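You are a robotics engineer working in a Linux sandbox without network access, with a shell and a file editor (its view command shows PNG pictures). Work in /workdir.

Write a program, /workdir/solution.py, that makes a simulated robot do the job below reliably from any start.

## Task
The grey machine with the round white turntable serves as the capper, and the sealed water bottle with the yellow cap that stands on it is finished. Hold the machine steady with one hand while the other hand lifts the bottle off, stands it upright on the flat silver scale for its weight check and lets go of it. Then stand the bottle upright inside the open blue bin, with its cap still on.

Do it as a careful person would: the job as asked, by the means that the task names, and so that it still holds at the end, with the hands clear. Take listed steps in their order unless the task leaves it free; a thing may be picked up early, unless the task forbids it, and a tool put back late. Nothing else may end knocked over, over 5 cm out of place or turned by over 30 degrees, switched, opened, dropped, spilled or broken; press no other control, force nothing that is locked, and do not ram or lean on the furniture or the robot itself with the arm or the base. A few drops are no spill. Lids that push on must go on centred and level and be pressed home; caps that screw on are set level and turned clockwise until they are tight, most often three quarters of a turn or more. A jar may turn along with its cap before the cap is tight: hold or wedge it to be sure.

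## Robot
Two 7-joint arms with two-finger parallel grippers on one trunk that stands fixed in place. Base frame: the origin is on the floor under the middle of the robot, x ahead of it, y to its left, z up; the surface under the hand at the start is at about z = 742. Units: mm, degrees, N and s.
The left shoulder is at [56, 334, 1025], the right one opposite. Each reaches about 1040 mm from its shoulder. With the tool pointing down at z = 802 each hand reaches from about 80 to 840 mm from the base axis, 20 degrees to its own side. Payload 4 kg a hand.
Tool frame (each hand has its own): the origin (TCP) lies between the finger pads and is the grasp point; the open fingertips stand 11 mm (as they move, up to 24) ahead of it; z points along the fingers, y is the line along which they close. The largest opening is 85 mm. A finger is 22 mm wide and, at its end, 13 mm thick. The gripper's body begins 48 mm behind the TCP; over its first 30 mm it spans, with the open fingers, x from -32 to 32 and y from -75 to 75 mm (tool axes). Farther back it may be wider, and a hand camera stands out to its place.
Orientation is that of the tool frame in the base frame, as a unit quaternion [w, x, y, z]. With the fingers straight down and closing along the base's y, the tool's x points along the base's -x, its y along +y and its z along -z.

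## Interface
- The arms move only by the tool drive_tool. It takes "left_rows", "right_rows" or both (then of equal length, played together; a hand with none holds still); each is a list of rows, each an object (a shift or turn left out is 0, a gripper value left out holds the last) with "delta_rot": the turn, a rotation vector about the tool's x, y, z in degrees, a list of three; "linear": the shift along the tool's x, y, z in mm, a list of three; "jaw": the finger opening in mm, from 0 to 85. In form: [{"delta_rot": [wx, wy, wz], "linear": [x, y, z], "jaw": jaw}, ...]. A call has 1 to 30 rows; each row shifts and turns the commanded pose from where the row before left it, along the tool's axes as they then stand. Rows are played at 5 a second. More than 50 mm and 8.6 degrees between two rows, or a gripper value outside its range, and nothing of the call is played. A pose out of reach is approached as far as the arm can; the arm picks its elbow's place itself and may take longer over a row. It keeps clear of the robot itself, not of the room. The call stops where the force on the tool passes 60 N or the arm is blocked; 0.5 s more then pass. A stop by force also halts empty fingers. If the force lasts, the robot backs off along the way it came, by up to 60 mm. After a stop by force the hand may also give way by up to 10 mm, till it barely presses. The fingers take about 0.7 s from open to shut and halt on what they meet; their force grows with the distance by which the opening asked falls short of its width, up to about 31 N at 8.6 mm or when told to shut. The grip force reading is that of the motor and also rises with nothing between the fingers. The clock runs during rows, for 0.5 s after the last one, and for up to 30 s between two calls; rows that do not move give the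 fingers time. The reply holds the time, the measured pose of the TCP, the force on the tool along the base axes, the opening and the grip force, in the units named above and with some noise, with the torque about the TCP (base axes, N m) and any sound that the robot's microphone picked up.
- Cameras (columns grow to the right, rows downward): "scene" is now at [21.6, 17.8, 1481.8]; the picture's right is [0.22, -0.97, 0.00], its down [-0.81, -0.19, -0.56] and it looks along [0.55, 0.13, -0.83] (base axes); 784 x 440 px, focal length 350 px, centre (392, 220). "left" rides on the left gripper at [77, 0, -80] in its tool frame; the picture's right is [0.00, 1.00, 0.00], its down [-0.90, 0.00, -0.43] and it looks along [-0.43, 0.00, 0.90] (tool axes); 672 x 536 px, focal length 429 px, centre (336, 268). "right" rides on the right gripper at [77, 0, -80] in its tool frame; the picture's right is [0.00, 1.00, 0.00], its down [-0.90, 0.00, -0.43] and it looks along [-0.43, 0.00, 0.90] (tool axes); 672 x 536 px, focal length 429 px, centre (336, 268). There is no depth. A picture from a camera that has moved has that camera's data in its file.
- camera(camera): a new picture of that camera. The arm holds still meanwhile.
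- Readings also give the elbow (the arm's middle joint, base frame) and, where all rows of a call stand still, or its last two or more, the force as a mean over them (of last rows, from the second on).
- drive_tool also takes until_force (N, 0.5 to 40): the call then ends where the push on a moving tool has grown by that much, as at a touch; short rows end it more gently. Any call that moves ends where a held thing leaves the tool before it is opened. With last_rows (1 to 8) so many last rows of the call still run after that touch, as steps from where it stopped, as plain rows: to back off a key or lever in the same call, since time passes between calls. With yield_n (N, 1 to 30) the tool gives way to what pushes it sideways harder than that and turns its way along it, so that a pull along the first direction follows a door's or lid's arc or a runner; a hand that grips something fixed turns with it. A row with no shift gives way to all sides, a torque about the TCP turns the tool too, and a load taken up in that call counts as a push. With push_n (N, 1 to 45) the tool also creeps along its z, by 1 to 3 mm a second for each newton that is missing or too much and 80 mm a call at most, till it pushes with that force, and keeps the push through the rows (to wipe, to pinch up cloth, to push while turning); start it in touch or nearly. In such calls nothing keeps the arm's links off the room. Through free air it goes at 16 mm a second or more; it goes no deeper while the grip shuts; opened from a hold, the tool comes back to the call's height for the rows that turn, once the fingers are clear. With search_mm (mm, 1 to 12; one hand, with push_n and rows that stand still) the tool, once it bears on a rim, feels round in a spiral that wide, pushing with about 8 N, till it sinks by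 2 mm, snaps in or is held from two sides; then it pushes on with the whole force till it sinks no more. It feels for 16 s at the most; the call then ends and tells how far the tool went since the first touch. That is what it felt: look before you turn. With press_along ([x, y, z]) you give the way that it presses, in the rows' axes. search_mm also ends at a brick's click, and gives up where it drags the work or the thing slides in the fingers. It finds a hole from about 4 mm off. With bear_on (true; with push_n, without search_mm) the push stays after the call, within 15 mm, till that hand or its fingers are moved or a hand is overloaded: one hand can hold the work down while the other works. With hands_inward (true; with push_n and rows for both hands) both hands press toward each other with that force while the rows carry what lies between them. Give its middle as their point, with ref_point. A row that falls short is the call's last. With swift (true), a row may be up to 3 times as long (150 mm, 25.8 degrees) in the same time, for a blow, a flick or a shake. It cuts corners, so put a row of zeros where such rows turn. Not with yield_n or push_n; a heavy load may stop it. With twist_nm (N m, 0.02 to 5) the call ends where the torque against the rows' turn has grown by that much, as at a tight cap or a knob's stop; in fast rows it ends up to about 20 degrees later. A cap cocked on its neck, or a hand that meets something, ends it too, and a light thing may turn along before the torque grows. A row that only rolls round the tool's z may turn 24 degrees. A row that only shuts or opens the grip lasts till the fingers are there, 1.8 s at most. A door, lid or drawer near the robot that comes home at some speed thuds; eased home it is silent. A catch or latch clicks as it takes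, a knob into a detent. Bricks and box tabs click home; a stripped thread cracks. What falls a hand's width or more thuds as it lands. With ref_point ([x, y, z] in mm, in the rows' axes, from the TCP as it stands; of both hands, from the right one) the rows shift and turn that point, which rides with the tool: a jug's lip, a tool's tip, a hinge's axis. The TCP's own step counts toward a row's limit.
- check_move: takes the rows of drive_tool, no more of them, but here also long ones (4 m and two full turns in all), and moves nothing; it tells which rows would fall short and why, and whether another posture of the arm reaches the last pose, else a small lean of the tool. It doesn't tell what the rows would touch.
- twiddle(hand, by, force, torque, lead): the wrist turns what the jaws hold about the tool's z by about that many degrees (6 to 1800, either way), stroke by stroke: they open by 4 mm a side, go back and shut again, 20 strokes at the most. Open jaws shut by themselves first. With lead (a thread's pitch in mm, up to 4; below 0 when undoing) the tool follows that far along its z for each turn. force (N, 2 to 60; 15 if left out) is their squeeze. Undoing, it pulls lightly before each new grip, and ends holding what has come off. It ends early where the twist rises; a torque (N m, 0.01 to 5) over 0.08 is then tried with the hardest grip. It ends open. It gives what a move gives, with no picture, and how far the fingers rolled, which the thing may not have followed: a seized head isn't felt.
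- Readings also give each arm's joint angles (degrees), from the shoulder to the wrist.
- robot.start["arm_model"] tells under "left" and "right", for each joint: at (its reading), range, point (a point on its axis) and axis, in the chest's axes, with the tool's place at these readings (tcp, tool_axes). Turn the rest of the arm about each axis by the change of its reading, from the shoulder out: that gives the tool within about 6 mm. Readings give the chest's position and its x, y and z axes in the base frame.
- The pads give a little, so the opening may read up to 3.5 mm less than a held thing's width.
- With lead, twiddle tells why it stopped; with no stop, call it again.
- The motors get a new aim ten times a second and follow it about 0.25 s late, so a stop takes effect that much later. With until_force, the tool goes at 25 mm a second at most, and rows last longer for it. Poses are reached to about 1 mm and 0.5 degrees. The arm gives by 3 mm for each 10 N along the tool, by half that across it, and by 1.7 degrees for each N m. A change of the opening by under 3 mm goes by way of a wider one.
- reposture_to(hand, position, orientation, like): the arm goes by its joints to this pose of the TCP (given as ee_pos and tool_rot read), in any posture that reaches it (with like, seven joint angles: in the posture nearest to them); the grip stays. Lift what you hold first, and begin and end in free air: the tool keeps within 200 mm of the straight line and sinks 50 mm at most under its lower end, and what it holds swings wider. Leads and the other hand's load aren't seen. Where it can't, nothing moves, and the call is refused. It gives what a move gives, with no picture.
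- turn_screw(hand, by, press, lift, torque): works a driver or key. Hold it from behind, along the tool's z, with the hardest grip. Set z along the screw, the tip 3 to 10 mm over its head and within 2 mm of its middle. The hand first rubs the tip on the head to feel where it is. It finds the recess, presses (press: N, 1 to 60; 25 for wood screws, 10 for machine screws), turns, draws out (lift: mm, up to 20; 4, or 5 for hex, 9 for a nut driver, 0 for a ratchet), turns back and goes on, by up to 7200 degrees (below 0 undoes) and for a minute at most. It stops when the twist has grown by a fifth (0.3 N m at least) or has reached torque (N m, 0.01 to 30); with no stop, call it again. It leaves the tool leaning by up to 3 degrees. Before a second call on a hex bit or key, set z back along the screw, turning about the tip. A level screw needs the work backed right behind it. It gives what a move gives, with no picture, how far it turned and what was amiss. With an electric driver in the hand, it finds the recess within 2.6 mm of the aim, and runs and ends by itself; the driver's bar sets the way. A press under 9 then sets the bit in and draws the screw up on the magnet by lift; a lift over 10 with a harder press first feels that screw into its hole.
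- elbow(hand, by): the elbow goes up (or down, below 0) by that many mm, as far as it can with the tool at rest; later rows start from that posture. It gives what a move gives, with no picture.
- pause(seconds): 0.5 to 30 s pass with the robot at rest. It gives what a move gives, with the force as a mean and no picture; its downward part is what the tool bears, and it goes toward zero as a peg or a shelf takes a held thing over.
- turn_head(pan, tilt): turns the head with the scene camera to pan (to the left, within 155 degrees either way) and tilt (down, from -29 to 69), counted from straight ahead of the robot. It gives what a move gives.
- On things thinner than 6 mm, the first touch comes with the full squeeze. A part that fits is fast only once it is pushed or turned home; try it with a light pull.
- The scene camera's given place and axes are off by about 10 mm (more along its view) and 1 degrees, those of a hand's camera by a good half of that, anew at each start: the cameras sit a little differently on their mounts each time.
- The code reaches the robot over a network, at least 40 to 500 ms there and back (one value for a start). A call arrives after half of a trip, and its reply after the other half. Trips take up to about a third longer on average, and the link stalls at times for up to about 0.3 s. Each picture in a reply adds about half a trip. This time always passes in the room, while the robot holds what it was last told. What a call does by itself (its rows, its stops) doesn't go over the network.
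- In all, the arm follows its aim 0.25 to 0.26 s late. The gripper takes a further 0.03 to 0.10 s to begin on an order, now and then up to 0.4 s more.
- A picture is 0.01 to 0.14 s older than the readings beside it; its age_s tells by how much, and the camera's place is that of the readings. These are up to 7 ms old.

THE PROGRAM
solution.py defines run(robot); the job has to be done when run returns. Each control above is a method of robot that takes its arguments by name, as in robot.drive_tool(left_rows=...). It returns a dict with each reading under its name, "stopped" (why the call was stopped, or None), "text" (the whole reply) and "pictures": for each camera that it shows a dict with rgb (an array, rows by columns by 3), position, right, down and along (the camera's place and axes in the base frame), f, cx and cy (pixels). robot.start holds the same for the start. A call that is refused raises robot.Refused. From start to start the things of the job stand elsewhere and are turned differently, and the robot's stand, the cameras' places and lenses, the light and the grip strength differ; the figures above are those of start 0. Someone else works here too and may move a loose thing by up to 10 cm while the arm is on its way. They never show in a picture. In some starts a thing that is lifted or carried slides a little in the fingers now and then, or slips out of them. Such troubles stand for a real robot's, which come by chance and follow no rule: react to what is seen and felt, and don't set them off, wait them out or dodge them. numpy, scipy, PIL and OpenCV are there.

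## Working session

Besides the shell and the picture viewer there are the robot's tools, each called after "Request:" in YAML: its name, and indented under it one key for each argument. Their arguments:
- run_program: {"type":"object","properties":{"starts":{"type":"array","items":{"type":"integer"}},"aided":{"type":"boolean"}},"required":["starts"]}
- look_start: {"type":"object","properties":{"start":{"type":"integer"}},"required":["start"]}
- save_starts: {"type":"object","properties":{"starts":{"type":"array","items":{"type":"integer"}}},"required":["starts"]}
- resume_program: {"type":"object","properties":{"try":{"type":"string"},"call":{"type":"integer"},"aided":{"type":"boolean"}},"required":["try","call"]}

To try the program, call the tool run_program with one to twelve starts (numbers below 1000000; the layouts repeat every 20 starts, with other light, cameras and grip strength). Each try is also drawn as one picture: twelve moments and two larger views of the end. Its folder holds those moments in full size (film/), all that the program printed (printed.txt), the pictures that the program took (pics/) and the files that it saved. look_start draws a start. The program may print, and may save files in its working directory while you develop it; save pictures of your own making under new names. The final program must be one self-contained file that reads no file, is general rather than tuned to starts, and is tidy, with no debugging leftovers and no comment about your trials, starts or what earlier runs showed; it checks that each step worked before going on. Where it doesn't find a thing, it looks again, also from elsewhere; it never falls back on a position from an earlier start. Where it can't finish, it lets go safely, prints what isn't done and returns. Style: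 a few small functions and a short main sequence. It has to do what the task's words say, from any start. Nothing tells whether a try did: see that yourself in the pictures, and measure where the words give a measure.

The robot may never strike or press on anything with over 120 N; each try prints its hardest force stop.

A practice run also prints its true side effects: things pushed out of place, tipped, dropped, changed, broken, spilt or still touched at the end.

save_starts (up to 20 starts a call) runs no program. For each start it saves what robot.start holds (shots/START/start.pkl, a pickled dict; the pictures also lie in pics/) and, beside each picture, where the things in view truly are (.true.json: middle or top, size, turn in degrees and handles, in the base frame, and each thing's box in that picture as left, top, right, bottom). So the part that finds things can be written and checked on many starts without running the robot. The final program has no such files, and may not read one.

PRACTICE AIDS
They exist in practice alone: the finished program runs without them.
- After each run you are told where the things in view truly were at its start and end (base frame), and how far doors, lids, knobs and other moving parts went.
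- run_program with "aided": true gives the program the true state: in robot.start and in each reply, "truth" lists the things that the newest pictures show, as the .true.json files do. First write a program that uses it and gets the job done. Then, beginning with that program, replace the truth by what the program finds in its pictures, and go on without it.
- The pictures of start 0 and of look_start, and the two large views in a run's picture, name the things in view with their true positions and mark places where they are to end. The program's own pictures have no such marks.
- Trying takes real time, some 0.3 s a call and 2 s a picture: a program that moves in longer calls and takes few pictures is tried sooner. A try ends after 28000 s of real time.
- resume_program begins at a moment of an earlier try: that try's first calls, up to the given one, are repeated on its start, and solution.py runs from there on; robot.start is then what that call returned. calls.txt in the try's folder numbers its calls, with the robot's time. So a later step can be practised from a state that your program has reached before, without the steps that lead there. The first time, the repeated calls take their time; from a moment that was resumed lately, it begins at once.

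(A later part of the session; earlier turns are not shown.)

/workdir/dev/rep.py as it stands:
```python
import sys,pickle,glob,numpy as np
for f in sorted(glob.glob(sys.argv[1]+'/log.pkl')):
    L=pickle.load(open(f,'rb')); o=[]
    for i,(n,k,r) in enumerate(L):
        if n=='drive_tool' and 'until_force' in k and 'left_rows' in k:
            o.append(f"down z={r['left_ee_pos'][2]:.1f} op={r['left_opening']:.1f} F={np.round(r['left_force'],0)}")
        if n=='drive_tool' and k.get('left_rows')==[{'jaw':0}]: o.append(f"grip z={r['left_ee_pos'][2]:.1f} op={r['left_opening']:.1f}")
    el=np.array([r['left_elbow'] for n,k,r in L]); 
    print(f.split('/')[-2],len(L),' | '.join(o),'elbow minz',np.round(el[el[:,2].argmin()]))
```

Request:
run_program:
  starts: [1016,2017,3018,4019,5001,6003,7006,48213,90577,314159,777001,999983]

```text
start 1016: the program ran to its end; ended at 107 s after 65 calls; force stops 0; side effects: none; picture: runs/012_start1016/film.png
truly, at the start (base frame, mm): turntable scanner middle [823.0, -200.0, 874.0], turned -180.0 degrees; water bottle middle [810.0, -200.0, 906.0], turned -180.0 degrees; bench scale pan top [603.0, 30.0, 758.0], turned -90.0 degrees; parts bin top [342.0, 201.0, 744.0], turned -178.0 degrees; nut bin middle [342.0, 201.0, 802.0], turned -178.0 degrees; bench scale tare button middle [499.0, -25.0, 759.0], slid to -0.0 (shut 0.0, open 2.0); bench scale middle [585.0, 30.0, 749.0], turned -90.0 degrees; pad of test slips middle [565.0, 260.0, 744.0], turned -88.0 degrees; gauge plunger middle [825.0, 175.0, 1063.0], slid to -0.0 (shut 0.0, open 85.0); bench sponge middle [550.0, -170.0, 756.0]; lid middle [810.0, -200.0, 1009.0], turned 180.0 degrees; batch slip middle [570.0, 410.0, 740.0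]; gauge zero key middle [759.0, 115.0, 761.0], slid to -0.0 (shut 0.0, open 2.0); scanner run key middle [697.0, -114.0, 791.0], slid to -0.0 (shut 0.0, open 2.0)
truly, at the end (base frame, mm): turntable scanner middle [823.0, -200.0, 874.0], turned -180.0 degrees; water bottle middle [334.0, 201.0, 850.0], turned 180.0 degrees; bench scale pan top [603.0, 30.0, 758.0], turned -90.0 degrees; lid middle [334.0, 201.0, 954.0], turned 180.0 degrees; flat plug middle [529.0, -425.0, 745.0], turned -124.0 degrees; barrel plug middle [583.0, -443.0, 745.0], turned -138.0 degrees; power lead middle [507.0, -580.0, 745.0]; nut bin middle [342.0, 201.0, 802.0], turned -177.0 degrees; data lead middle [486.0, -619.0, 744.0]; red lead middle [535.0, -720.0, 745.0]; power lead plug middle [573.0, -732.0, 745.0], turned 157.0 degrees; data lead plug middle [556.0, -755.0, 745.0], turned -179.0 degrees; pad of test slips middle [565.0, 260.0, 744.0], turned -88.0 degrees
truly, parts that move: bench scale tare button slides from 0 (shut) to 2 (open) mm: -0 at the start, -0 to -0 on the way, -0 at the end; gauge plunger slides from 0 (shut) to 85 (open) mm: -0 at the start, -0 to -0 on the way, -0 at the end; gauge zero key slides from 0 (shut) to 2 (open) mm: -0 at the start, -0 to -0 on the way, -0 at the end; scanner run key slides from 0 (shut) to 2 (open) mm: -0 at the start, -0 to -0 on the way, -0 at the end; lens flap turns from 0 (shut) to 120 (open) degrees: 0 at the start, 0 to 0.5 on the way, 0.5 at the end; scanner platter turns from 0 (shut) to 360 (open) degrees: -0 at the start, -0 to -0 on the way, 0 at the end; gauge power key slides from 0 (shut) to 2 (open) mm: -0 at the start, -0 to -0 on the way, -0 at the end
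Done: the bottle was weighed and stands in the bin.

start 2017: the program ran to its end; ended at 112 s after 65 calls; force stops 0; side effects: none; picture: runs/012_start2017/film.png
truly, at the start (base frame, mm): turntable scanner middle [823.0, -150.0, 874.0], turned -180.0 degrees; water bottle middle [810.0, -150.0, 906.0], turned -180.0 degrees; bench scale pan top [603.0, 80.0, 758.0], turned -90.0 degrees; parts bin top [328.0, 56.0, 744.0], turned -153.0 degrees; nut bin middle [328.0, 56.0, 802.0], turned -153.0 degrees; bench scale tare button middle [499.0, 25.0, 759.0], slid to -0.0 (shut 0.0, open 2.0); bench scale middle [585.0, 80.0, 749.0], turned -90.0 degrees; pad of test slips middle [565.0, 310.0, 744.0], turned -88.0 degrees; gauge plunger middle [825.0, 225.0, 1063.0], slid to -0.0 (shut 0.0, open 85.0); bench sponge middle [550.0, -120.0, 756.0]; lid middle [810.0, -150.0, 1009.0], turned 180.0 degrees; scanner run key middle [697.0, -64.0, 791.0], slid to -0.0 (shut 0.0, open 2.0); gauge zero key middle [759.0, 165.0, 761.0], slid to -0.0 (shut 0.0, open 2.0); flat plug middle [529.0, -375.0, 745.0], turned -124.0 degrees
truly, at the end (base frame, mm): turntable scanner middle [823.0, -150.0, 874.0], turned -180.0 degrees; water bottle middle [335.0, 52.0, 850.0], turned 149.0 degrees; bench scale pan top [603.0, 80.0, 758.0], turned -90.0 degrees; lid middle [335.0, 52.0, 954.0], turned 149.0 degrees; power lead middle [507.0, -530.0, 745.0]; data lead middle [486.0, -569.0, 744.0]; nut bin middle [328.0, 56.0, 802.0], turned -153.0 degrees; flat plug middle [529.0, -375.0, 745.0], turned -124.0 degrees; barrel plug middle [583.0, -393.0, 745.0], turned -138.0 degrees; red lead middle [535.0, -670.0, 745.0]; bench scale tare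 button middle [499.0, 25.0, 759.0], slid to -0.0 (shut 0.0, open 2.0); data lead plug middle [556.0, -705.0, 745.0], turned -179.0 degrees; bench scale middle [585.0, 80.0, 749.0], turned -90.0 degrees; bench sponge middle [550.0, -120.0, 756.0]
truly, parts that move: bench scale tare button slides from 0 (shut) to 2 (open) mm: -0 at the start, -0 to -0 on the way, -0 at the end; gauge plunger slides from 0 (shut) to 85 (open) mm: -0 at the start, -0 to -0 on the way, -0 at the end; scanner run key slides from 0 (shut) to 2 (open) mm: -0 at the start, -0 to -0 on the way, -0 at the end; gauge zero key slides from 0 (shut) to 2 (open) mm: -0 at the start, -0 to -0 on the way, -0 at the end; scanner platter turns from 0 (shut) to 360 (open) degrees: -0 at the start, -0 to -0 on the way, -0 at the end; lens flap turns from 0 (shut) to 120 (open) degrees: 0 at the start, 0 to 0.5 on the way, 0.5 at the end; gauge power key slides from 0 (shut) to 2 (open) mm: -0 at the start, -0 to -0 on the way, -0 at the end
Done: the bottle was weighed and stands in the bin.

start 3018: the program ran to its end; ended at 111 s after 65 calls; force stops 0; side effects: none; picture: runs/012_start3018/film.png
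truly, at the start (base frame, mm): turntable scanner middle [823.0, -150.0, 874.0], turned 180.0 degrees; water bottle middle [810.0, -150.0, 906.0], turned 180.0 degrees; bench scale pan top [603.0, 80.0, 758.0], turned -90.0 degrees; parts bin top [324.0, 392.0, 744.0], turned -90.0 degrees; bench sponge middle [550.0, -120.0, 756.0]; lid middle [810.0, -150.0, 1009.0], turned 180.0 degrees; scanner run key middle [697.0, -64.0, 791.0], slid to -0.0 (shut 0.0, open 2.0); bench scale tare button middle [499.0, 25.0, 759.0], slid to -0.0 (shut 0.0, open 2.0); flat plug middle [528.0, -375.0, 745.0], turned -124.0 degrees; barrel plug middle [583.0, -393.0, 745.0], turned -138.0 degrees; scanner platter middle [810.0, -150.0, 796.0], turned to -0.0 degrees (shut 0.0, open 360.0); bench scale middle [585.0, 80.0, 749.0], turned -90.0 degrees; nut bin middle [324.0, 392.0, 802.0], turned -90.0 degrees; lens flap middle [919.0, -150.0, 945.0], turned to 0.0 degrees (shut 0.0, open 120.0); gauge plunger middle [825.0, 225.0, 1063.0], slid to -0.0 (shut 0.0, open 85.0); pad of test slips middle [565.0, 310.0, 744.0], turned -88.0 degrees
truly, at the end (base frame, mm): turntable scanner middle [823.0, -150.0, 874.0], turned 180.0 degrees; water bottle middle [332.0, 387.0, 850.0], turned -157.0 degrees; bench scale pan top [603.0, 80.0, 758.0], turned -90.0 degrees; parts bin top [324.0, 392.0, 744.0], turned -90.0 degrees; lid middle [332.0, 387.0, 954.0], turned -157.0 degrees; power lead middle [507.0, -530.0, 745.0]; data lead middle [485.0, -569.0, 744.0]; nut bin middle [324.0, 392.0, 802.0], turned -90.0 degrees; flat plug middle [528.0, -375.0, 745.0], turned -124.0 degrees; barrel plug middle [583.0, -393.0, 745.0], turned -138.0 degrees; red lead middle [534.0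, -670.0, 745.0]; data lead plug middle [556.0, -705.0, 745.0], turned -179.0 degrees; pad of test slips middle [565.0, 310.0, 744.0], turned -88.0 degrees
truly, parts that move: scanner run key slides from 0 (shut) to 2 (open) mm: -0 at the start, -0 to -0 on the way, -0 at the end; bench scale tare button slides from 0 (shut) to 2 (open) mm: -0 at the start, -0 to -0 on the way, -0 at the end; scanner platter turns from 0 (shut) to 360 (open) degrees: -0 at the start, -0 to -0 on the way, 0 at the end; lens flap turns from 0 (shut) to 120 (open) degrees: 0 at the start, 0 to 0.5 on the way, 0.5 at the end; gauge plunger slides from 0 (shut) to 85 (open) mm: -0 at the start, -0 to -0 on the way, -0 at the end; gauge zero key slides from 0 (shut) to 2 (open) mm: -0 at the start, -0 to -0 on the way, -0 at the end; gauge power key slides from 0 (shut) to 2 (open) mm: -0 at the start, -0 to -0 on the way, -0 at the end
Done: the bottle was weighed and stands in the bin.

start 4019: the program ran to its end; ended at 118 s after 65 calls; force stops 0; side effects: none; picture: runs/012_start4019/film.png
truly, at the start (base frame, mm): turntable scanner middle [823.0, -150.0, 874.0], turned 180.0 degrees; water bottle middle [810.0, -150.0, 906.0], turned 180.0 degrees; bench scale pan top [603.0, 80.0, 758.0], turned -90.0 degrees; parts bin top [336.0, 237.0, 744.0], turned -18.0 degrees; nut bin middle [336.0, 237.0, 802.0], turned -18.0 degrees; bench scale tare button middle [499.0, 25.0, 759.0], slid to -0.0 (shut 0.0, open 2.0); bench scale middle [585.0, 80.0, 749.0], turned -90.0 degrees; gauge plunger middle [825.0, 225.0, 1063.0], slid to -0.0 (shut 0.0, open 85.0); bench sponge middle [550.0, -120.0, 756.0]; pad of test slips middle [565.0, 310.0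, 744.0], turned -88.0 degrees; lid middle [810.0, -150.0, 1009.0], turned 180.0 degrees; flat plug middle [528.0, -375.0, 745.0], turned -124.0 degrees
truly, at the end (base frame, mm): turntable scanner middle [823.0, -150.0, 874.0], turned 180.0 degrees; water bottle middle [348.0, 232.0, 850.0], turned 174.0 degrees; bench scale pan top [603.0, 80.0, 758.0], turned -90.0 degrees; parts bin top [336.0, 237.0, 744.0], turned -18.0 degrees; lid middle [348.0, 232.0, 954.0], turned 174.0 degrees; power lead middle [507.0, -530.0, 745.0]; nut bin middle [336.0, 237.0, 802.0], turned -18.0 degrees; data lead middle [485.0, -569.0, 744.0]; flat plug middle [528.0, -375.0, 745.0], turned -124.0 degrees; barrel plug middle [583.0, -393.0, 745.0], turned -138.0 degrees; lead sleeve middle [495.0, -667.0, 745.0], turned -177.0 degrees; red lead middle [534.0, -670.0, 745.0]; power lead plug middle [572.0, -682.0, 745.0], turned 157.0 degrees; data lead plug middle [556.0, -705.0, 745.0], turned -179.0 degrees; bench scale tare button middle [499.0, 25.0, 759.0], slid to -0.0 (shut 0.0, open 2.0); pad of test slips middle [565.0, 310.0, 744.0], turned -88.0 degrees
truly, parts that move: bench scale tare button slides from 0 (shut) to 2 (open) mm: -0 at the start, -0 to -0 on the way, -0 at the end; gauge plunger slides from 0 (shut) to 85 (open) mm: -0 at the start, -0 to -0 on the way, -0 at the end; scanner run key slides from 0 (shut) to 2 (open) mm: -0 at the start, -0 to -0 on the way, -0 at the end; scanner platter turns from 0 (shut) to 360 (open) degrees: -0 at the start, -0 to -0 on the way, -0 at the end; lens flap turns from 0 (shut) to 120 (open) degrees: 0 at the start, 0 to 0.5 on the way, 0.5 at the end; gauge zero key slides from 0 (shut) to 2 (open) mm: -0 at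 the start, -0 to -0 on the way, -0 at the end; gauge power key slides from 0 (shut) to 2 (open) mm: -0 at the start, -0 to -0 on the way, -0 at the end
Done: the bottle was weighed and stands in the bin.

start 5001: the program ran to its end; ended at 137 s after 68 calls; force stops 0; side effects: none; picture: runs/012_start5001/film.png
truly, at the start (base frame, mm): turntable scanner middle [873.0, -200.0, 874.0], turned -180.0 degrees; water bottle middle [860.0, -200.0, 906.0], turned -180.0 degrees; bench scale pan top [653.0, 30.0, 758.0], turned -90.0 degrees; parts bin top [349.0, 79.0, 744.0], turned 94.0 degrees; nut bin middle [349.0, 79.0, 802.0], turned 94.0 degrees; bench scale tare button middle [549.0, -25.0, 759.0], slid to -0.0 (shut 0.0, open 2.0); bench sponge middle [600.0, -170.0, 756.0]; bench scale middle [635.0, 30.0, 749.0], turned -90.0 degrees; pad of test slips middle [615.0, 260.0, 744.0], turned -88.0 degrees
truly, at the end (base frame, mm): turntable scanner middle [873.0, -200.0, 874.0], turned -180.0 degrees; water bottle middle [335.0, 78.0, 850.0], turned 171.0 degrees; bench scale pan top [653.0, 30.0, 758.0], turned -90.0 degrees; lid middle [335.0, 78.0, 954.0], turned 171.0 degrees; nut bin middle [349.0, 79.0, 802.0], turned 94.0 degrees; flat plug middle [579.0, -425.0, 745.0], turned -124.0 degrees; power lead middle [557.0, -580.0, 745.0]; barrel plug middle [633.0, -443.0, 745.0], turned -138.0 degrees; data lead middle [536.0, -619.0, 744.0]; lead sleeve middle [545.0, -717.0, 745.0], turned -177.0 degrees; red lead middle [585.0, -720.0, 745.0]; bench scale tare button middle [549.0, -25.0, 759.0], slid to -0.0 (shut 0.0, open 2.0); power lead plug middle [623.0, -732.0, 745.0], turned 157.0 degrees; data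 lead plug middle [606.0, -755.0, 745.0], turned -179.0 degrees
truly, parts that move: bench scale tare button slides from 0 (shut) to 2 (open) mm: -0 at the start, -0 to -0 on the way, -0 at the end; gauge plunger slides from 0 (shut) to 85 (open) mm: -0 at the start, -0 to -0 on the way, -0 at the end; scanner run key slides from 0 (shut) to 2 (open) mm: -0 at the start, -0 to -0 on the way, -0 at the end; gauge zero key slides from 0 (shut) to 2 (open) mm: -0 at the start, -0 to -0 on the way, -0 at the end; scanner platter turns from 0 (shut) to 360 (open) degrees: -0 at the start, -0 to -0 on the way, -0 at the end; lens flap turns from 0 (shut) to 120 (open) degrees: 0 at the start, 0 to 0.6 on the way, 0.6 at the end; gauge power key slides from 0 (shut) to 2 (open) mm: -0 at the start, -0 to -0 on the way, -0 at the end
Done: the bottle was weighed and stands in the bin.

start 6003: the program ran to its end; ended at 132 s after 65 calls; force stops 0; side effects: none; picture: runs/012_start6003/film.png
truly, at the start (base frame, mm): turntable scanner middle [823.0, -100.0, 874.0], turned -180.0 degrees; water bottle middle [810.0, -100.0, 906.0], turned -180.0 degrees; bench scale pan top [603.0, 130.0, 758.0], turned -90.0 degrees; parts bin top [337.0, 196.0, 744.0], turned 6.0 degrees; nut bin middle [337.0, 196.0, 802.0], turned 6.0 degrees; bench sponge middle [550.0, -70.0, 756.0]; bench scale tare button middle [499.0, 75.0, 759.0], slid to -0.0 (shut 0.0, open 2.0); lid middle [810.0, -100.0, 1009.0], turned 180.0 degrees; flat plug middle [529.0, -325.0, 745.0], turned -124.0 degrees; bench scale middle [585.0, 130.0, 749.0], turned -90.0 degrees; gauge plunger middle [825.0, 275.0, 1063.0], slid to -0.0 (shut 0.0, open 85.0); barrel plug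 middle [583.0, -343.0, 745.0], turned -138.0 degrees; scanner run key middle [697.0, -14.0, 791.0], slid to -0.0 (shut 0.0, open 2.0); pad of test slips middle [565.0, 360.0, 744.0], turned -88.0 degrees
truly, at the end (base frame, mm): turntable scanner middle [823.0, -100.0, 874.0], turned -180.0 degrees; water bottle middle [332.0, 195.0, 850.0], turned 162.0 degrees; bench scale pan top [603.0, 130.0, 758.0], turned -90.0 degrees; lid middle [332.0, 195.0, 954.0], turned 162.0 degrees; power lead middle [507.0, -480.0, 745.0]; data lead middle [486.0, -519.0, 744.0]; nut bin middle [337.0, 196.0, 802.0], turned 5.0 degrees; red lead middle [535.0, -620.0, 745.0]; flat plug middle [529.0, -325.0, 745.0], turned -124.0 degrees; barrel plug middle [583.0, -343.0, 745.0], turned -138.0 degrees; data lead plug middle [556.0, -655.0, 745.0], turned -179.0 degrees; bench scale tare button middle [499.0, 75.0, 759.0], slid to -0.0 (shut 0.0, open 2.0); bench scale middle [585.0, 130.0, 749.0], turned -90.0 degrees
truly, parts that move: bench scale tare button slides from 0 (shut) to 2 (open) mm: -0 at the start, -0 to -0 on the way, -0 at the end; gauge plunger slides from 0 (shut) to 85 (open) mm: -0 at the start, -0 to -0 on the way, -0 at the end; scanner run key slides from 0 (shut) to 2 (open) mm: -0 at the start, -0 to -0 on the way, -0 at the end; scanner platter turns from 0 (shut) to 360 (open) degrees: -0 at the start, -0 to -0 on the way, -0 at the end; lens flap turns from 0 (shut) to 120 (open) degrees: 0 at the start, 0 to 0.6 on the way, 0.6 at the end; gauge zero key slides from 0 (shut) to 2 (open) mm: -0 at the start, -0 to -0 on the way, -0 at the end; gauge power key slides from 0 (shut) to 2 (open) mm: -0 at the start, -0 to -0 on the way, -0 at the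 end
Done: the bottle was weighed and stands in the bin.

start 7006: the program ran to its end; ended at 106 s after 66 calls; force stops 0; side effects: none; picture: runs/012_start7006/film.png
truly, at the start (base frame, mm): turntable scanner middle [823.0, -200.0, 874.0], turned 180.0 degrees; water bottle middle [810.0, -200.0, 906.0], turned 180.0 degrees; bench scale pan top [603.0, 30.0, 758.0], turned -90.0 degrees; parts bin top [300.0, 393.0, 744.0], turned 175.0 degrees; pad of test slips middle [565.0, 260.0, 744.0], turned -88.0 degrees; bench scale tare button middle [499.0, -25.0, 759.0], slid to -0.0 (shut 0.0, open 2.0); gauge plunger middle [825.0, 175.0, 1063.0], slid to -0.0 (shut 0.0, open 85.0); bench scale middle [585.0, 30.0, 749.0], turned -90.0 degrees; nut bin middle [300.0, 393.0, 802.0], turned 175.0 degrees; data lead middle [485.0, -619.0, 744.0]; power lead middle [507.0, -580.0, 745.0]
truly, at the end (base frame, mm): turntable scanner middle [823.0, -200.0, 874.0], turned 180.0 degrees; water bottle middle [292.0, 394.0, 850.0], turned -141.0 degrees; bench scale pan top [603.0, 30.0, 758.0], turned -90.0 degrees; lid middle [292.0, 394.0, 954.0], turned -141.0 degrees; flat plug middle [528.0, -425.0, 745.0], turned -124.0 degrees; nut bin middle [300.0, 393.0, 802.0], turned 175.0 degrees; power lead middle [507.0, -580.0, 745.0]; barrel plug middle [583.0, -443.0, 745.0], turned -138.0 degrees; data lead middle [485.0, -619.0, 744.0]; lead sleeve middle [495.0, -717.0, 745.0], turned -177.0 degrees; red lead middle [534.0, -720.0, 745.0]; power lead plug middle [572.0, -732.0, 745.0], turned 157.0 degrees; data lead plug middle [556.0, -755.0, 745.0], turned -179.0 degrees; rubber stamp middle [530.0, 540.0, 779.0], turned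 -90.0 degrees
truly, parts that move: bench scale tare button slides from 0 (shut) to 2 (open) mm: -0 at the start, -0 to -0 on the way, -0 at the end; gauge plunger slides from 0 (shut) to 85 (open) mm: -0 at the start, -0 to -0 on the way, -0 at the end; scanner run key slides from 0 (shut) to 2 (open) mm: -0 at the start, -0 to -0 on the way, -0 at the end; gauge zero key slides from 0 (shut) to 2 (open) mm: -0 at the start, -0 to -0 on the way, -0 at the end; scanner platter turns from 0 (shut) to 360 (open) degrees: -0 at the start, -0 to -0 on the way, -0 at the end; lens flap turns from 0 (shut) to 120 (open) degrees: 0 at the start, 0 to 0.5 on the way, 0.5 at the end; gauge power key slides from 0 (shut) to 2 (open) mm: -0 at the start, -0 to -0 on the way, -0 at the end
Done: the bottle was weighed and stands in the bin.

start 48213: the program ran to its end; ended at 121 s after 66 calls; force stops 0; side effects: none; picture: runs/012_start48213/film.png
truly, at the start (base frame, mm): turntable scanner middle [823.0, -150.0, 874.0], turned 180.0 degrees; water bottle middle [810.0, -150.0, 906.0], turned 180.0 degrees; bench scale pan top [603.0, 80.0, 758.0], turned -90.0 degrees; parts bin top [352.0, 387.0, 744.0], turned -156.0 degrees; lid middle [810.0, -150.0, 1009.0], turned 180.0 degrees; bench sponge middle [550.0, -120.0, 756.0]; flat plug middle [528.0, -375.0, 745.0], turned -124.0 degrees; nut bin middle [352.0, 387.0, 802.0], turned -156.0 degrees; barrel plug middle [583.0, -393.0, 745.0], turned -138.0 degrees; scanner run key middle [697.0, -64.0, 791.0], slid to -0.0 (shut 0.0, open 2.0); bench scale tare button middle [499.0, 25.0, 759.0], slid to -0.0 (shut 0.0, open 2.0); pad of test slips middle [565.0, 310.0, 744.0], turned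 -88.0 degrees; scanner platter middle [810.0, -150.0, 796.0], turned to -0.0 degrees (shut 0.0, open 360.0); gauge plunger middle [825.0, 225.0, 1063.0], slid to -0.0 (shut 0.0, open 85.0); bench scale middle [585.0, 80.0, 749.0], turned -90.0 degrees; power lead middle [507.0, -530.0, 745.0]
truly, at the end (base frame, mm): turntable scanner middle [823.0, -150.0, 874.0], turned 180.0 degrees; water bottle middle [359.0, 391.0, 850.0], turned -158.0 degrees; bench scale pan top [603.0, 80.0, 758.0], turned -90.0 degrees; lid middle [359.0, 391.0, 954.0], turned -158.0 degrees; power lead middle [507.0, -530.0, 745.0]; data lead middle [485.0, -569.0, 744.0]; nut bin middle [352.0, 387.0, 802.0], turned -156.0 degrees; flat plug middle [528.0, -375.0, 745.0], turned -124.0 degrees; barrel plug middle [583.0, -393.0, 745.0], turned -138.0 degrees; lead sleeve middle [495.0, -667.0, 745.0], turned -177.0 degrees; red lead middle [534.0, -670.0, 745.0]; power lead plug middle [572.0, -682.0, 745.0], turned 157.0 degrees; data lead plug middle [556.0, -705.0, 745.0], turned -179.0 degrees; pad of test slips middle [565.0, 310.0, 744.0], turned -88.0 degrees; batch slip middle [570.0, 460.0, 740.0]; rubber stamp middle [530.0, 590.0, 779.0], turned -90.0 degrees
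truly, parts that move: scanner run key slides from 0 (shut) to 2 (open) mm: -0 at the start, -0 to -0 on the way, -0 at the end; bench scale tare button slides from 0 (shut) to 2 (open) mm: -0 at the start, -0 to -0 on the way, -0 at the end; scanner platter turns from 0 (shut) to 360 (open) degrees: -0 at the start, -0 to -0 on the way, -0 at the end; gauge plunger slides from 0 (shut) to 85 (open) mm: -0 at the start, -0 to -0 on the way, -0 at the end; lens flap turns from 0 (shut) to 120 (open) degrees: 0 at the start, 0 to 0.5 on the way, 0.5 at the end; gauge zero key slides from 0 (shut) to 2 (open) mm: -0 at the start, -0 to -0 on the way, -0 at the end; gauge power key slides from 0 (shut) to 2 (open) mm: -0 at the start, -0 to -0 on the way, -0 at the end
Done: the bottle was weighed and stands in the bin.

start 90577: the program ran to its end; ended at 120 s after 65 calls; force stops 0; side effects: none; picture: runs/012_start90577/film.png
truly, at the start (base frame, mm): turntable scanner middle [823.0, -150.0, 874.0], turned 180.0 degrees; water bottle middle [810.0, -150.0, 906.0], turned 180.0 degrees; bench scale pan top [603.0, 80.0, 758.0], turned -90.0 degrees; parts bin top [328.0, 56.0, 744.0], turned -153.0 degrees; nut bin middle [328.0, 56.0, 802.0], turned -153.0 degrees; flat plug middle [528.0, -375.0, 745.0], turned -124.0 degrees; bench scale tare button middle [499.0, 25.0, 759.0], slid to -0.0 (shut 0.0, open 2.0); barrel plug middle [583.0, -393.0, 745.0], turned -138.0 degrees; bench sponge middle [550.0, -120.0, 756.0]; bench scale middle [585.0, 80.0, 749.0], turned -90.0 degrees; lid middle [810.0, -150.0, 1009.0], turned 180.0 degrees; pad of test slips middle [565.0, 310.0, 744.0], turned -88.0 degrees; gauge plunger middle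 [825.0, 225.0, 1063.0], slid to -0.0 (shut 0.0, open 85.0); power lead middle [507.0, -530.0, 745.0]; data lead middle [485.0, -569.0, 744.0]; gauge zero key middle [759.0, 165.0, 761.0], slid to -0.0 (shut 0.0, open 2.0)
truly, at the end (base frame, mm): turntable scanner middle [823.0, -150.0, 874.0], turned 180.0 degrees; water bottle middle [323.0, 64.0, 850.0], turned 149.0 degrees; bench scale pan top [603.0, 80.0, 758.0], turned -90.0 degrees; lid middle [323.0, 64.0, 954.0], turned 149.0 degrees; power lead middle [507.0, -530.0, 745.0]; nut bin middle [328.0, 56.0, 802.0], turned -153.0 degrees; data lead middle [485.0, -569.0, 744.0]; flat plug middle [528.0, -375.0, 745.0], turned -124.0 degrees; barrel plug middle [583.0, -393.0, 745.0], turned -138.0 degrees; red lead middle [534.0, -670.0, 745.0]; bench scale tare button middle [499.0, 25.0, 759.0], slid to -0.0 (shut 0.0, open 2.0); data lead plug middle [556.0, -705.0, 745.0], turned -179.0 degrees
truly, parts that move: bench scale tare button slides from 0 (shut) to 2 (open) mm: -0 at the start, -0 to -0 on the way, -0 at the end; gauge plunger slides from 0 (shut) to 85 (open) mm: -0 at the start, -0 to -0 on the way, -0 at the end; gauge zero key slides from 0 (shut) to 2 (open) mm: -0 at the start, -0 to -0 on the way, -0 at the end; scanner run key slides from 0 (shut) to 2 (open) mm: -0 at the start, -0 to -0 on the way, -0 at the end; scanner platter turns from 0 (shut) to 360 (open) degrees: -0 at the start, -0 to -0 on the way, -0 at the end; lens flap turns from 0 (shut) to 120 (open) degrees: 0 at the start, 0 to 0.5 on the way, 0.5 at the end; gauge power key slides from 0 (shut) to 2 (open) mm: -0 at the start, -0 to -0 on the way, -0 at the end
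Done: the bottle was weighed and stands in the bin.

start 314159: the program ran to its end; ended at 117 s after 65 calls; force stops 0; side effects: none; picture: runs/012_start314159/film.png
truly, at the start (base frame, mm): turntable scanner middle [823.0, -150.0, 874.0], turned -180.0 degrees; water bottle middle [810.0, -150.0, 906.0], turned -180.0 degrees; bench scale pan top [603.0, 80.0, 758.0], turned -90.0 degrees; parts bin top [336.0, 237.0, 744.0], turned -18.0 degrees; bench sponge middle [550.0, -120.0, 756.0]; nut bin middle [336.0, 237.0, 802.0], turned -18.0 degrees; bench scale tare button middle [499.0, 25.0, 759.0], slid to -0.0 (shut 0.0, open 2.0); lid middle [810.0, -150.0, 1009.0], turned 180.0 degrees; scanner run key middle [697.0, -64.0, 791.0], slid to -0.0 (shut 0.0, open 2.0); flat plug middle [529.0, -375.0, 745.0], turned -124.0 degrees; pad of test slips middle [565.0, 310.0, 744.0], turned -88.0 degrees; gauge plunger middle [825.0, 225.0, 1063.0], slid to -0.0 (shut 0.0, open 85.0); bench scale middle [585.0, 80.0, 749.0], turned -90.0 degrees; barrel plug middle [583.0, -393.0, 745.0], turned -138.0 degrees
truly, at the end (base frame, mm): turntable scanner middle [823.0, -150.0, 874.0], turned -180.0 degrees; water bottle middle [338.0, 238.0, 850.0], turned 174.0 degrees; bench scale pan top [603.0, 80.0, 758.0], turned -90.0 degrees; lid middle [338.0, 238.0, 954.0], turned 174.0 degrees; power lead middle [507.0, -530.0, 745.0]; data lead middle [486.0, -569.0, 744.0]; nut bin middle [336.0, 237.0, 802.0], turned -18.0 degrees; flat plug middle [529.0, -375.0, 745.0], turned -124.0 degrees; barrel plug middle [583.0, -393.0, 745.0], turned -138.0 degrees; red lead middle [535.0, -670.0, 745.0]; data lead plug middle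 [556.0, -705.0, 745.0], turned -179.0 degrees; pad of test slips middle [565.0, 310.0, 744.0], turned -88.0 degrees; bench scale tare button middle [499.0, 25.0, 759.0], slid to -0.0 (shut 0.0, open 2.0)
truly, parts that move: bench scale tare button slides from 0 (shut) to 2 (open) mm: -0 at the start, -0 to -0 on the way, -0 at the end; scanner run key slides from 0 (shut) to 2 (open) mm: -0 at the start, -0 to -0 on the way, -0 at the end; gauge plunger slides from 0 (shut) to 85 (open) mm: -0 at the start, -0 to -0 on the way, -0 at the end; gauge zero key slides from 0 (shut) to 2 (open) mm: -0 at the start, -0 to -0 on the way, -0 at the end; scanner platter turns from 0 (shut) to 360 (open) degrees: -0 at the start, -0 to -0 on the way, -0 at the end; lens flap turns from 0 (shut) to 120 (open) degrees: 0 at the start, 0 to 0.5 on the way, 0.5 at the end; gauge power key slides from 0 (shut) to 2 (open) mm: -0 at the start, -0 to -0 on the way, -0 at the end
Done: the bottle was weighed and stands in the bin.

start 777001: the program ran to its end; ended at 138 s after 67 calls; force stops 0; side effects: none; picture: runs/012_start777001/film.png
truly, at the start (base frame, mm): turntable scanner middle [873.0, -200.0, 874.0], turned 180.0 degrees; water bottle middle [860.0, -200.0, 906.0], turned 180.0 degrees; bench scale pan top [653.0, 30.0, 758.0], turned -90.0 degrees; parts bin top [349.0, 79.0, 744.0], turned 94.0 degrees; nut bin middle [349.0, 79.0, 802.0], turned 94.0 degrees; bench scale tare button middle [549.0, -25.0, 759.0], slid to -0.0 (shut 0.0, open 2.0); bench scale middle [635.0, 30.0, 749.0], turned -90.0 degrees; pad of test slips middle [615.0, 260.0, 744.0], turned -88.0 degrees; bench sponge middle [600.0, -170.0, 756.0];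 gauge plunger middle [875.0, 175.0, 1063.0], slid to -0.0 (shut 0.0, open 85.0)
truly, at the end (base frame, mm): turntable scanner middle [873.0, -200.0, 874.0], turned 180.0 degrees; water bottle middle [346.0, 78.0, 850.0], turned 171.0 degrees; bench scale pan top [653.0, 30.0, 758.0], turned -90.0 degrees; lid middle [346.0, 78.0, 954.0], turned 171.0 degrees; nut bin middle [349.0, 79.0, 802.0], turned 94.0 degrees; flat plug middle [578.0, -425.0, 745.0], turned -124.0 degrees; power lead middle [557.0, -580.0, 745.0]; data lead middle [535.0, -619.0, 744.0]; barrel plug middle [633.0, -443.0, 745.0], turned -138.0 degrees; bench scale tare button middle [549.0, -25.0, 759.0], slid to -0.0 (shut 0.0, open 2.0)
truly, parts that move: bench scale tare button slides from 0 (shut) to 2 (open) mm: -0 at the start, -0 to -0 on the way, -0 at the end; gauge plunger slides from 0 (shut) to 85 (open) mm: -0 at the start, -0 to -0 on the way, -0 at the end; scanner run key slides from 0 (shut) to 2 (open) mm: -0 at the start, -0 to -0 on the way, -0 at the end; gauge zero key slides from 0 (shut) to 2 (open) mm: -0 at the start, -0 to -0 on the way, -0 at the end; scanner platter turns from 0 (shut) to 360 (open) degrees: -0 at the start, -0 to -0 on the way, 0 at the end; lens flap turns from 0 (shut) to 120 (open) degrees: 0 at the start, 0 to 0.6 on the way, 0.6 at the end; gauge power key slides from 0 (shut) to 2 (open) mm: -0 at the start, -0 to -0 on the way, -0 at the end
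Done: the bottle was weighed and stands in the bin.

start 999983: the program ran to its end; ended at 110 s after 67 calls; force stops 0; side effects: none; picture: runs/012_start999983/film.png
truly, at the start (base frame, mm): turntable scanner middle [823.0, -100.0, 874.0], turned 180.0 degrees; water bottle middle [810.0, -100.0, 906.0], turned 180.0 degrees; bench scale pan top [603.0, 130.0, 758.0], turned -90.0 degrees; parts bin top [337.0, 196.0, 744.0], turned 5.0 degrees; nut bin middle [337.0, 196.0, 802.0], turned 5.0 degrees; bench sponge middle [550.0, -70.0, 756.0]; lid middle [810.0, -100.0, 1009.0], turned 180.0 degrees; flat plug middle [528.0, -325.0, 745.0], turned -124.0 degrees; bench scale tare button middle [499.0, 75.0, 759.0], slid to -0.0 (shut 0.0, open 2.0); barrel plug middle [583.0, -343.0, 745.0], turned -138.0 degrees; gauge plunger middle [825.0, 275.0, 1063.0], slid to -0.0 (shut 0.0, open 85.0); bench scale middle [585.0, 130.0, 749.0], turned -90.0 degrees; scanner run key middle [697.0, -14.0, 791.0], slid to -0.0 (shut 0.0, open 2.0); pad of test slips middle [565.0, 360.0, 744.0], turned -88.0 degrees
truly, at the end (base frame, mm): turntable scanner middle [823.0, -100.0, 874.0], turned 180.0 degrees; water bottle middle [336.0, 204.0, 850.0], turned 164.0 degrees; bench scale pan top [603.0, 130.0, 758.0], turned -90.0 degrees; lid middle [336.0, 204.0, 954.0], turned 164.0 degrees; power lead middle [507.0, -480.0, 745.0]; data lead middle [486.0, -519.0, 744.0]; nut bin middle [337.0, 196.0, 802.0], turned 5.0 degrees; red lead middle [534.0, -620.0, 745.0]; flat plug middle [528.0, -325.0, 745.0], turned -124.0 degrees; barrel plug middle [583.0, -343.0, 745.0], turned -138.0 degrees; data lead plug middle [556.0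, -655.0, 745.0], turned -179.0 degrees; bench scale tare button middle [499.0, 75.0, 759.0], slid to -0.0 (shut 0.0, open 2.0); bench scale middle [585.0, 130.0, 749.0], turned -90.0 degrees
truly, parts that move: bench scale tare button slides from 0 (shut) to 2 (open) mm: -0 at the start, -0 to -0 on the way, -0 at the end; gauge plunger slides from 0 (shut) to 85 (open) mm: -0 at the start, -0 to -0 on the way, -0 at the end; scanner run key slides from 0 (shut) to 2 (open) mm: -0 at the start, -0 to -0 on the way, -0 at the end; gauge zero key slides from 0 (shut) to 2 (open) mm: -0 at the start, -0 to -0 on the way, -0 at the end; scanner platter turns from 0 (shut) to 360 (open) degrees: -0 at the start, -0 to -0 on the way, -0 at the end; lens flap turns from 0 (shut) to 120 (open) degrees: 0 at the start, 0 to 0.5 on the way, 0.5 at the end; gauge power key slides from 0 (shut) to 2 (open) mm: -0 at the start, -0 to -0 on the way, -0 at the end
Done: the bottle was weighed and stands in the bin.
```

```bash
cd /workdir && python3 dev/rep.py 'runs/012_*' | sed 's/F=\[[^]]*\]//g'; for s in 5001 7006 48213 777001; do echo == $s; grep -v "see_cap\|force\|pick_b" runs/012_start$s/out.txt | sed 's/true None.*//' | cut -c1-100; done
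```

```text
012_start1016 65 grip z=1001.2 op=31.0 | down z=959.8 op=31.0  | grip z=960.1 op=30.3 | down z=946.3 op=30.3  elbow minz [ 472.  379. 1096.]
012_start2017 65 grip z=999.7 op=31.0 | down z=958.6 op=31.0  | grip z=959.8 op=30.6 | down z=946.1 op=30.6  elbow minz [ 466.  408. 1105.]
012_start3018 65 grip z=1000.5 op=31.0 | down z=959.2 op=31.0  | grip z=958.2 op=30.8 | down z=944.3 op=30.8  elbow minz [ 468.  412. 1098.]
012_start314159 65 grip z=1000.4 op=30.8 | down z=959.4 op=30.8  | grip z=959.6 op=31.1 | down z=945.7 op=31.1  elbow minz [ 463.  417. 1102.]
012_start4019 65 grip z=1000.5 op=30.8 | down z=959.3 op=30.8  | grip z=958.9 op=30.6 | down z=945.2 op=30.6  elbow minz [ 464.  422. 1103.]
012_start48213 66 grip z=998.7 op=30.7 | down z=957.3 op=30.7  | grip z=958.1 op=31.1 | down z=943.9 op=31.1  | down z=943.9 op=31.1  elbow minz [ 465.  422. 1086.]
012_start5001 68 grip z=999.4 op=30.9 | down z=958.2 op=30.9  | grip z=959.7 op=31.1 | down z=945.7 op=31.1  elbow minz [ 476.  315. 1097.]
012_start6003 65 grip z=999.9 op=31.2 | down z=959.1 op=31.2  | grip z=959.5 op=30.9 | down z=945.6 op=30.9  elbow minz [ 452.  474. 1091.]
012_start7006 66 grip z=1001.9 op=31.2 | down z=960.4 op=31.2  | grip z=959.1 op=30.3 | down z=948.4 op=30.3  | down z=945.6 op=30.3  elbow minz [ 470.  373. 1099.]
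012_start777001 67 grip z=1000.4 op=31.2 | down z=958.7 op=31.2  | grip z=959.6 op=31.0 | down z=945.8 op=31.0  elbow minz [ 474.  305. 1097.]
012_start90577 65 grip z=1000.4 op=30.7 | down z=959.1 op=30.7  | grip z=958.9 op=30.6 | down z=945.0 op=30.6  elbow minz [ 462.  428. 1102.]
012_start999983 67 grip z=999.2 op=30.7 | down z=957.9 op=30.7  | grip z=958.4 op=30.8 | down z=944.5 op=30.8  elbow minz [ 448.  469. 1110.]
== 5001
21.1 #4 locate('machine', 'scene') -> True (([ 878., -188.]), (0)) 
21.1 #5 locate('scale', 'scene') -> True (([650.,  40.]), (0)) 
21.1 #6 locate('bin', 'scene') -> True (([334.,  80.]), (3)) 
28.4 #9 locate('scale', 'left') -> True (([630.,  32.]), (0)) 
28.4 #10 locate('scale', 'scene') -> True (([650.,  40.]), (0)) 
35.4 #13 locate('machine', 'right') -> True (([ 862., -192.]), (0)) 
46.3 #18 find_bottle() -> None cap [ 856. -198. 1016.] 
52.8 #22 sight_cap((-33.62390614717284), 17) -> [-4.7  4.5  0. ] cap [ 859.7 -200.5 1016. ] 
70.9 #33 locate('scale', 'scene') -> True (([630.,  32.]), (0)) 
70.9 #33 carry_over('scale', 17) -> None cap [ 648.   32. 1038.] 
80.4 #36 set_down(758.0,) -> True cap [647.3  32.2 975. ] 
84.7 #38 find_bottle() -> None cap [648.3  33.2 975. ] 
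84.7 #39 locate('scale', 'left') -> True (([630.,  32.]), (0)) 
93.6 #43 locate('bin', 'scene') -> True (([302.,  72.]), (3)) 
95.6 #45 find_bottle() -> None cap [648.3  33.2 975. ] 
101.9 #49 sight_cap((-26.923771917056893), 78) -> [-2.9  3.6  0. ] cap [650.2  29.6 975. ] 
120.5 #60 locate('bin', 'left') -> True (([334.,  80.]), (3)) 
122.6 #62 locate('bin', 'left') -> True (([342.,  80.]), (3)) 
122.6 #62 carry_over('bin', 78) -> None cap [ 334.   80. 1091.] 
134.2 #65 set_down(744.0,) -> True cap [332.9  79.8 961. ] 
135.8 #67 find_bottle() -> None cap [332.9  79.8 961. ] 
135.8 #68 locate('bin', 'left') -> True (([342.,  80.]), (3)) 
== 7006
11.9 #4 locate('machine', 'scene') -> True (([ 802., -188.]), (0)) 
11.9 #5 locate('scale', 'scene') -> True (([574.,  40.]), (3)) 
11.9 #6 locate('bin', 'scene') -> True (([286., 396.]), (-87)) 
15.8 #8 locate('scale', 'left') -> True (([582.,  28.]), (0)) 
15.8 #9 locate('scale', 'scene') -> True (([570.,  36.]), (0)) 
21.1 #12 locate('machine', 'right') -> True (([ 826., -196.]), (0)) 
29.7 #17 find_bottle() -> None cap [ 808. -201. 1016.] 
35.3 #21 sight_cap((-35.42942288959253), 17) -> [-1.4 -0.5  0. ] cap [ 809.4 -199.5 1016. ] 
51.0 #32 locate('scale', 'scene') -> True (([586.,  32.]), (3)) 
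51.0 #32 carry_over('scale', 17) -> None cap [ 600.   28. 1038.] 
59.0 #35 set_down(758.0,) -> True cap [598.2  27.8 975. ] 
62.3 #37 find_bottle() -> None cap [604.2  22.8 975. ] 
62.3 #38 locate('scale', 'left') -> True (([582.,  28.]), (0)) 
70.9 #42 locate('bin', 'scene') -> True (([290., 392.]), (87)) 
72.9 #44 find_bottle() -> None cap [604.2  22.8 975. ] 
77.4 #48 sight_cap((-29.582538804110623), 78) -> [1.4 0.5 0. ] cap [601.8  24.3 975. ] 
92.9 #59 locate('bin', 'left') -> True (([298., 392.]), (84)) 
92.9 #59 carry_over('bin', 78) -> None cap [ 290.  392. 1091.] 
104.0 #63 set_down(744.0,) -> True cap [287.7 393.9 961. ] 
105.3 #65 find_bottle() -> None cap [292.7 393.9 961. ] 
105.3 #66 locate('bin', 'left') -> True (([298., 388.]), (84)) 
== 48213
19.9 #4 locate('machine', 'scene') -> True (([ 814., -148.]), (0)) 
19.9 #5 locate('scale', 'scene') -> True (([590.,  80.]), (0)) 
19.9 #6 locate('bin', 'scene') -> True (([362., 380.]), (-66)) 
24.2 #8 locate('scale', 'left') -> True (([590.,  84.]), (-3)) 
24.2 #9 locate('scale', 'scene') -> True (([590.,  80.]), (0)) 
30.7 #12 locate('machine', 'right') -> True (([ 814., -144.]), (0)) 
41.1 #17 find_bottle() -> None cap [ 816. -150. 1016.] 
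47.9 #21 sight_cap((-32.49070055686789), 17) -> [ 7.9 -0.2  0. ] cap [ 809.1 -150.8 1016. ] 
63.1 #32 locate('scale', 'scene') -> True (([590.,  84.]), (0)) 
63.1 #32 carry_over('scale', 17) -> None cap [ 608.    83.1 1038. ] 
71.0 #35 set_down(758.0,) -> True cap [606.8  80.2 975. ] 
74.5 #37 find_bottle() -> None cap [618.8  86.2 975. ] 
74.5 #38 locate('scale', 'left') -> True (([590.,  84.]), (0)) 
83.3 #42 locate('bin', 'scene') -> True (([358., 392.]), (-66)) 
85.7 #44 find_bottle() -> None cap [619.8  86.2 975. ] 
90.9 #48 sight_cap((-23.726332022623698), 78) -> [4.6 0.1 0. ] cap [614.2  85.1 975. ] 
107.0 #59 locate('bin', 'left') -> True (([350., 388.]), (-66)) 
107.0 #59 carry_over('bin', 78) -> None cap [ 358.  392. 1091.] 
118.6 #63 set_down(744.0,) -> True cap [356.5 388.5 961. ] 
119.9 #65 find_bottle() -> None cap [363.5 396.5 961. ] 
119.9 #66 locate('bin', 'left') -> True (([354., 396.]), (-66)) 
== 777001
20.9 #4 locate('machine', 'scene') -> True (([ 834., -200.]), (-3)) 
20.9 #5 locate('scale', 'scene') -> True (([614.,  24.]), (0)) 
20.9 #6 locate('bin', 'scene') -> True (([302.,  68.]), (3)) 
26.6 #8 locate('scale', 'left') -> True (([638.,  32.]), (-3)) 
26.6 #9 locate('scale', 'scene') -> True (([614.,  24.]), (0)) 
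33.4 #12 locate('machine', 'right') -> True (([ 870., -192.]), (0)) 
44.1 #17 find_bottle() -> None cap [ 863. -200. 1016.] 
51.9 #21 sight_cap((-33.49300629264904), 17) -> [6.  0.6 0. ] cap [ 859.  -201.6 1016. ] 
71.5 #32 locate('scale', 'scene') -> True (([638.,  32.]), (0)) 
71.5 #32 carry_over('scale', 17) -> None cap [ 656.    31.1 1038. ] 
80.8 #35 set_down(758.0,) -> True cap [656.   31.6 975. ] 
85.4 #37 find_bottle() -> None cap [667.   29.6 975. ] 
85.4 #38 locate('scale', 'left') -> True (([642.,  32.]), (-3)) 
94.6 #42 locate('bin', 'scene') -> True (([318.,  76.]), (3)) 
97.1 #44 find_bottle() -> None cap [667.   29.6 975. ] 
102.9 #48 sight_cap((-26.482470839260067), 70) -> [ 5.1 -1.2  0. ] cap [660.9  30.8 975. ] 
121.8 #59 locate('bin', 'left') -> True (([342.,  80.]), (3)) 
123.6 #61 locate('bin', 'left') -> True (([346.,  80.]), (3)) 
123.6 #61 carry_over('bin', 70) -> None cap [ 342.   80. 1091.] 
135.0 #64 set_down(744.0,) -> True cap [343.3  80.9 961. ] 
136.7 #66 find_bottle() -> None cap [352.3  76.9 961. ] 
136.7 #67 locate('bin', 'left') -> True (([346.,  80.]), (3)) 
```

```bash
cd /workdir && cp dev/main.py dev/main_v1.py && python3 - <<'E'
import pickle,numpy as np
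for s in ('012_start5001','012_start777001','012_start999983'):
    L=pickle.load(open(f'runs/{s}/log.pkl','rb'))
    for i,(n,k,r) in enumerate(L):
        t=r.get('text','')
        if n=='drive_tool' and ('short' in t or 'reach' in t or 'block' in t): print(s,i,np.round(r['left_ee_pos']),np.round(r['left_joint angles']),t[:260].replace('\n',' / '))
L=pickle.load(open('runs/012_start5001/log.pkl','rb'))
for i in (6,7): print(L[i][2]['left_ee_pos'],L[i][2]['left_joint angles'],len(L[i][1]['left_rows']),L[i][1]['left_rows'][0])
E
```

```text
012_start5001 6 [ 669.   37. 1132.] [ 25.  56.  -4.   1.   3. 111.   1.] t: 27.3 / left_ee_pos: [669.0, 37.4, 1131.7] / left_tool_rot: [0.027, 0.968, -0.226, 0.103] / left_force: [0.4, -0.2, 0.4] / left_torque: [0.0, -0.02, -0.05] / left_opening: 85.3 / left_grip_force: 0.0 / left_joint angles: [25.3, 55.7, -3.5, 1.1, 3.0, 111.0, 0.6] / left_elbow
012_start5001 7 [ 669.   35. 1131.] [ 26.  56.  -3.   1.   3. 111.   0.] t: 28.4 / left_ee_pos: [669.1, 35.1, 1130.7] / left_tool_rot: [0.027, 0.968, -0.226, 0.103] / left_force: [0.4, 0.4, 0.7] / left_torque: [0.0, -0.01, -0.01] / left_opening: 85.3 / left_grip_force: 0.1 / left_joint angles: [25.5, 55.8, -3.4, 1.1, 3.0, 110.8, 0.5] / left_elbow:
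012_start5001 36 [ 669.   21. 1127.] [ 29.  52.  18.  11. -16. 104.   2.] t: 84.7 / left_ee_pos: [668.9, 21.3, 1126.7] / left_tool_rot: [0.025, 0.966, -0.23, 0.114] / left_force: [0.8, 0.1, 0.3] / left_torque: [-0.04, 0.02, 0.0] / left_opening: 85.0 / left_grip_force: 0.0 / left_joint angles: [28.7, 51.9, 18.3, 10.8, -16.4, 104.4, 1.9] / left_elbow
012_start5001 43 [ 670.   21. 1128.] [ 28.  53.  18.   8. -17. 106.   2.] t: 95.6 / left_ee_pos: [670.3, 21.3, 1127.7] / left_tool_rot: [0.026, 0.966, -0.231, 0.114] / left_force: [0.5, 1.0, -1.3] / left_torque: [0.03, -0.01, 0.0] / left_opening: 85.0 / left_grip_force: 0.1 / left_joint angles: [28.1, 52.9, 18.0, 8.3, -16.8, 105.8, 1.6] / left_elbo
012_start777001 35 [ 678.   20. 1125.] [ 28.  54.  18.   6. -17. 106.   1.] t: 85.4 / left_ee_pos: [677.7, 20.1, 1124.9] / left_tool_rot: [0.027, 0.965, -0.231, 0.12] / left_force: [0.1, 0.0, 0.7] / left_torque: [0.03, 0.02, -0.02] / left_opening: 85.3 / left_grip_force: 0.1 / left_joint angles: [27.5, 54.2, 17.5, 6.0, -16.6, 105.9, 1.4] / left_elbow
[669.0, 37.4, 1131.7] [25.3, 55.7, -3.5, 1.1, 3.0, 111.0, 0.6] 10 {'linear': [30.380912903391682, 20.710018252473905, 8.40346712706699], 'delta_rot': [-0.15530301136624644, 0.004528494228346265, 0.6127387135836969]}
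[669.1, 35.1, 1130.7] [25.5, 55.8, -3.4, 1.1, 3.0, 110.8, 0.5] 1 {'linear': [8.976523497893732, 6.090665975035164, 3.7198405928461944], 'delta_rot': [0.3172504167651275, -0.22405740569520854, 0.08340646076677694]}
```

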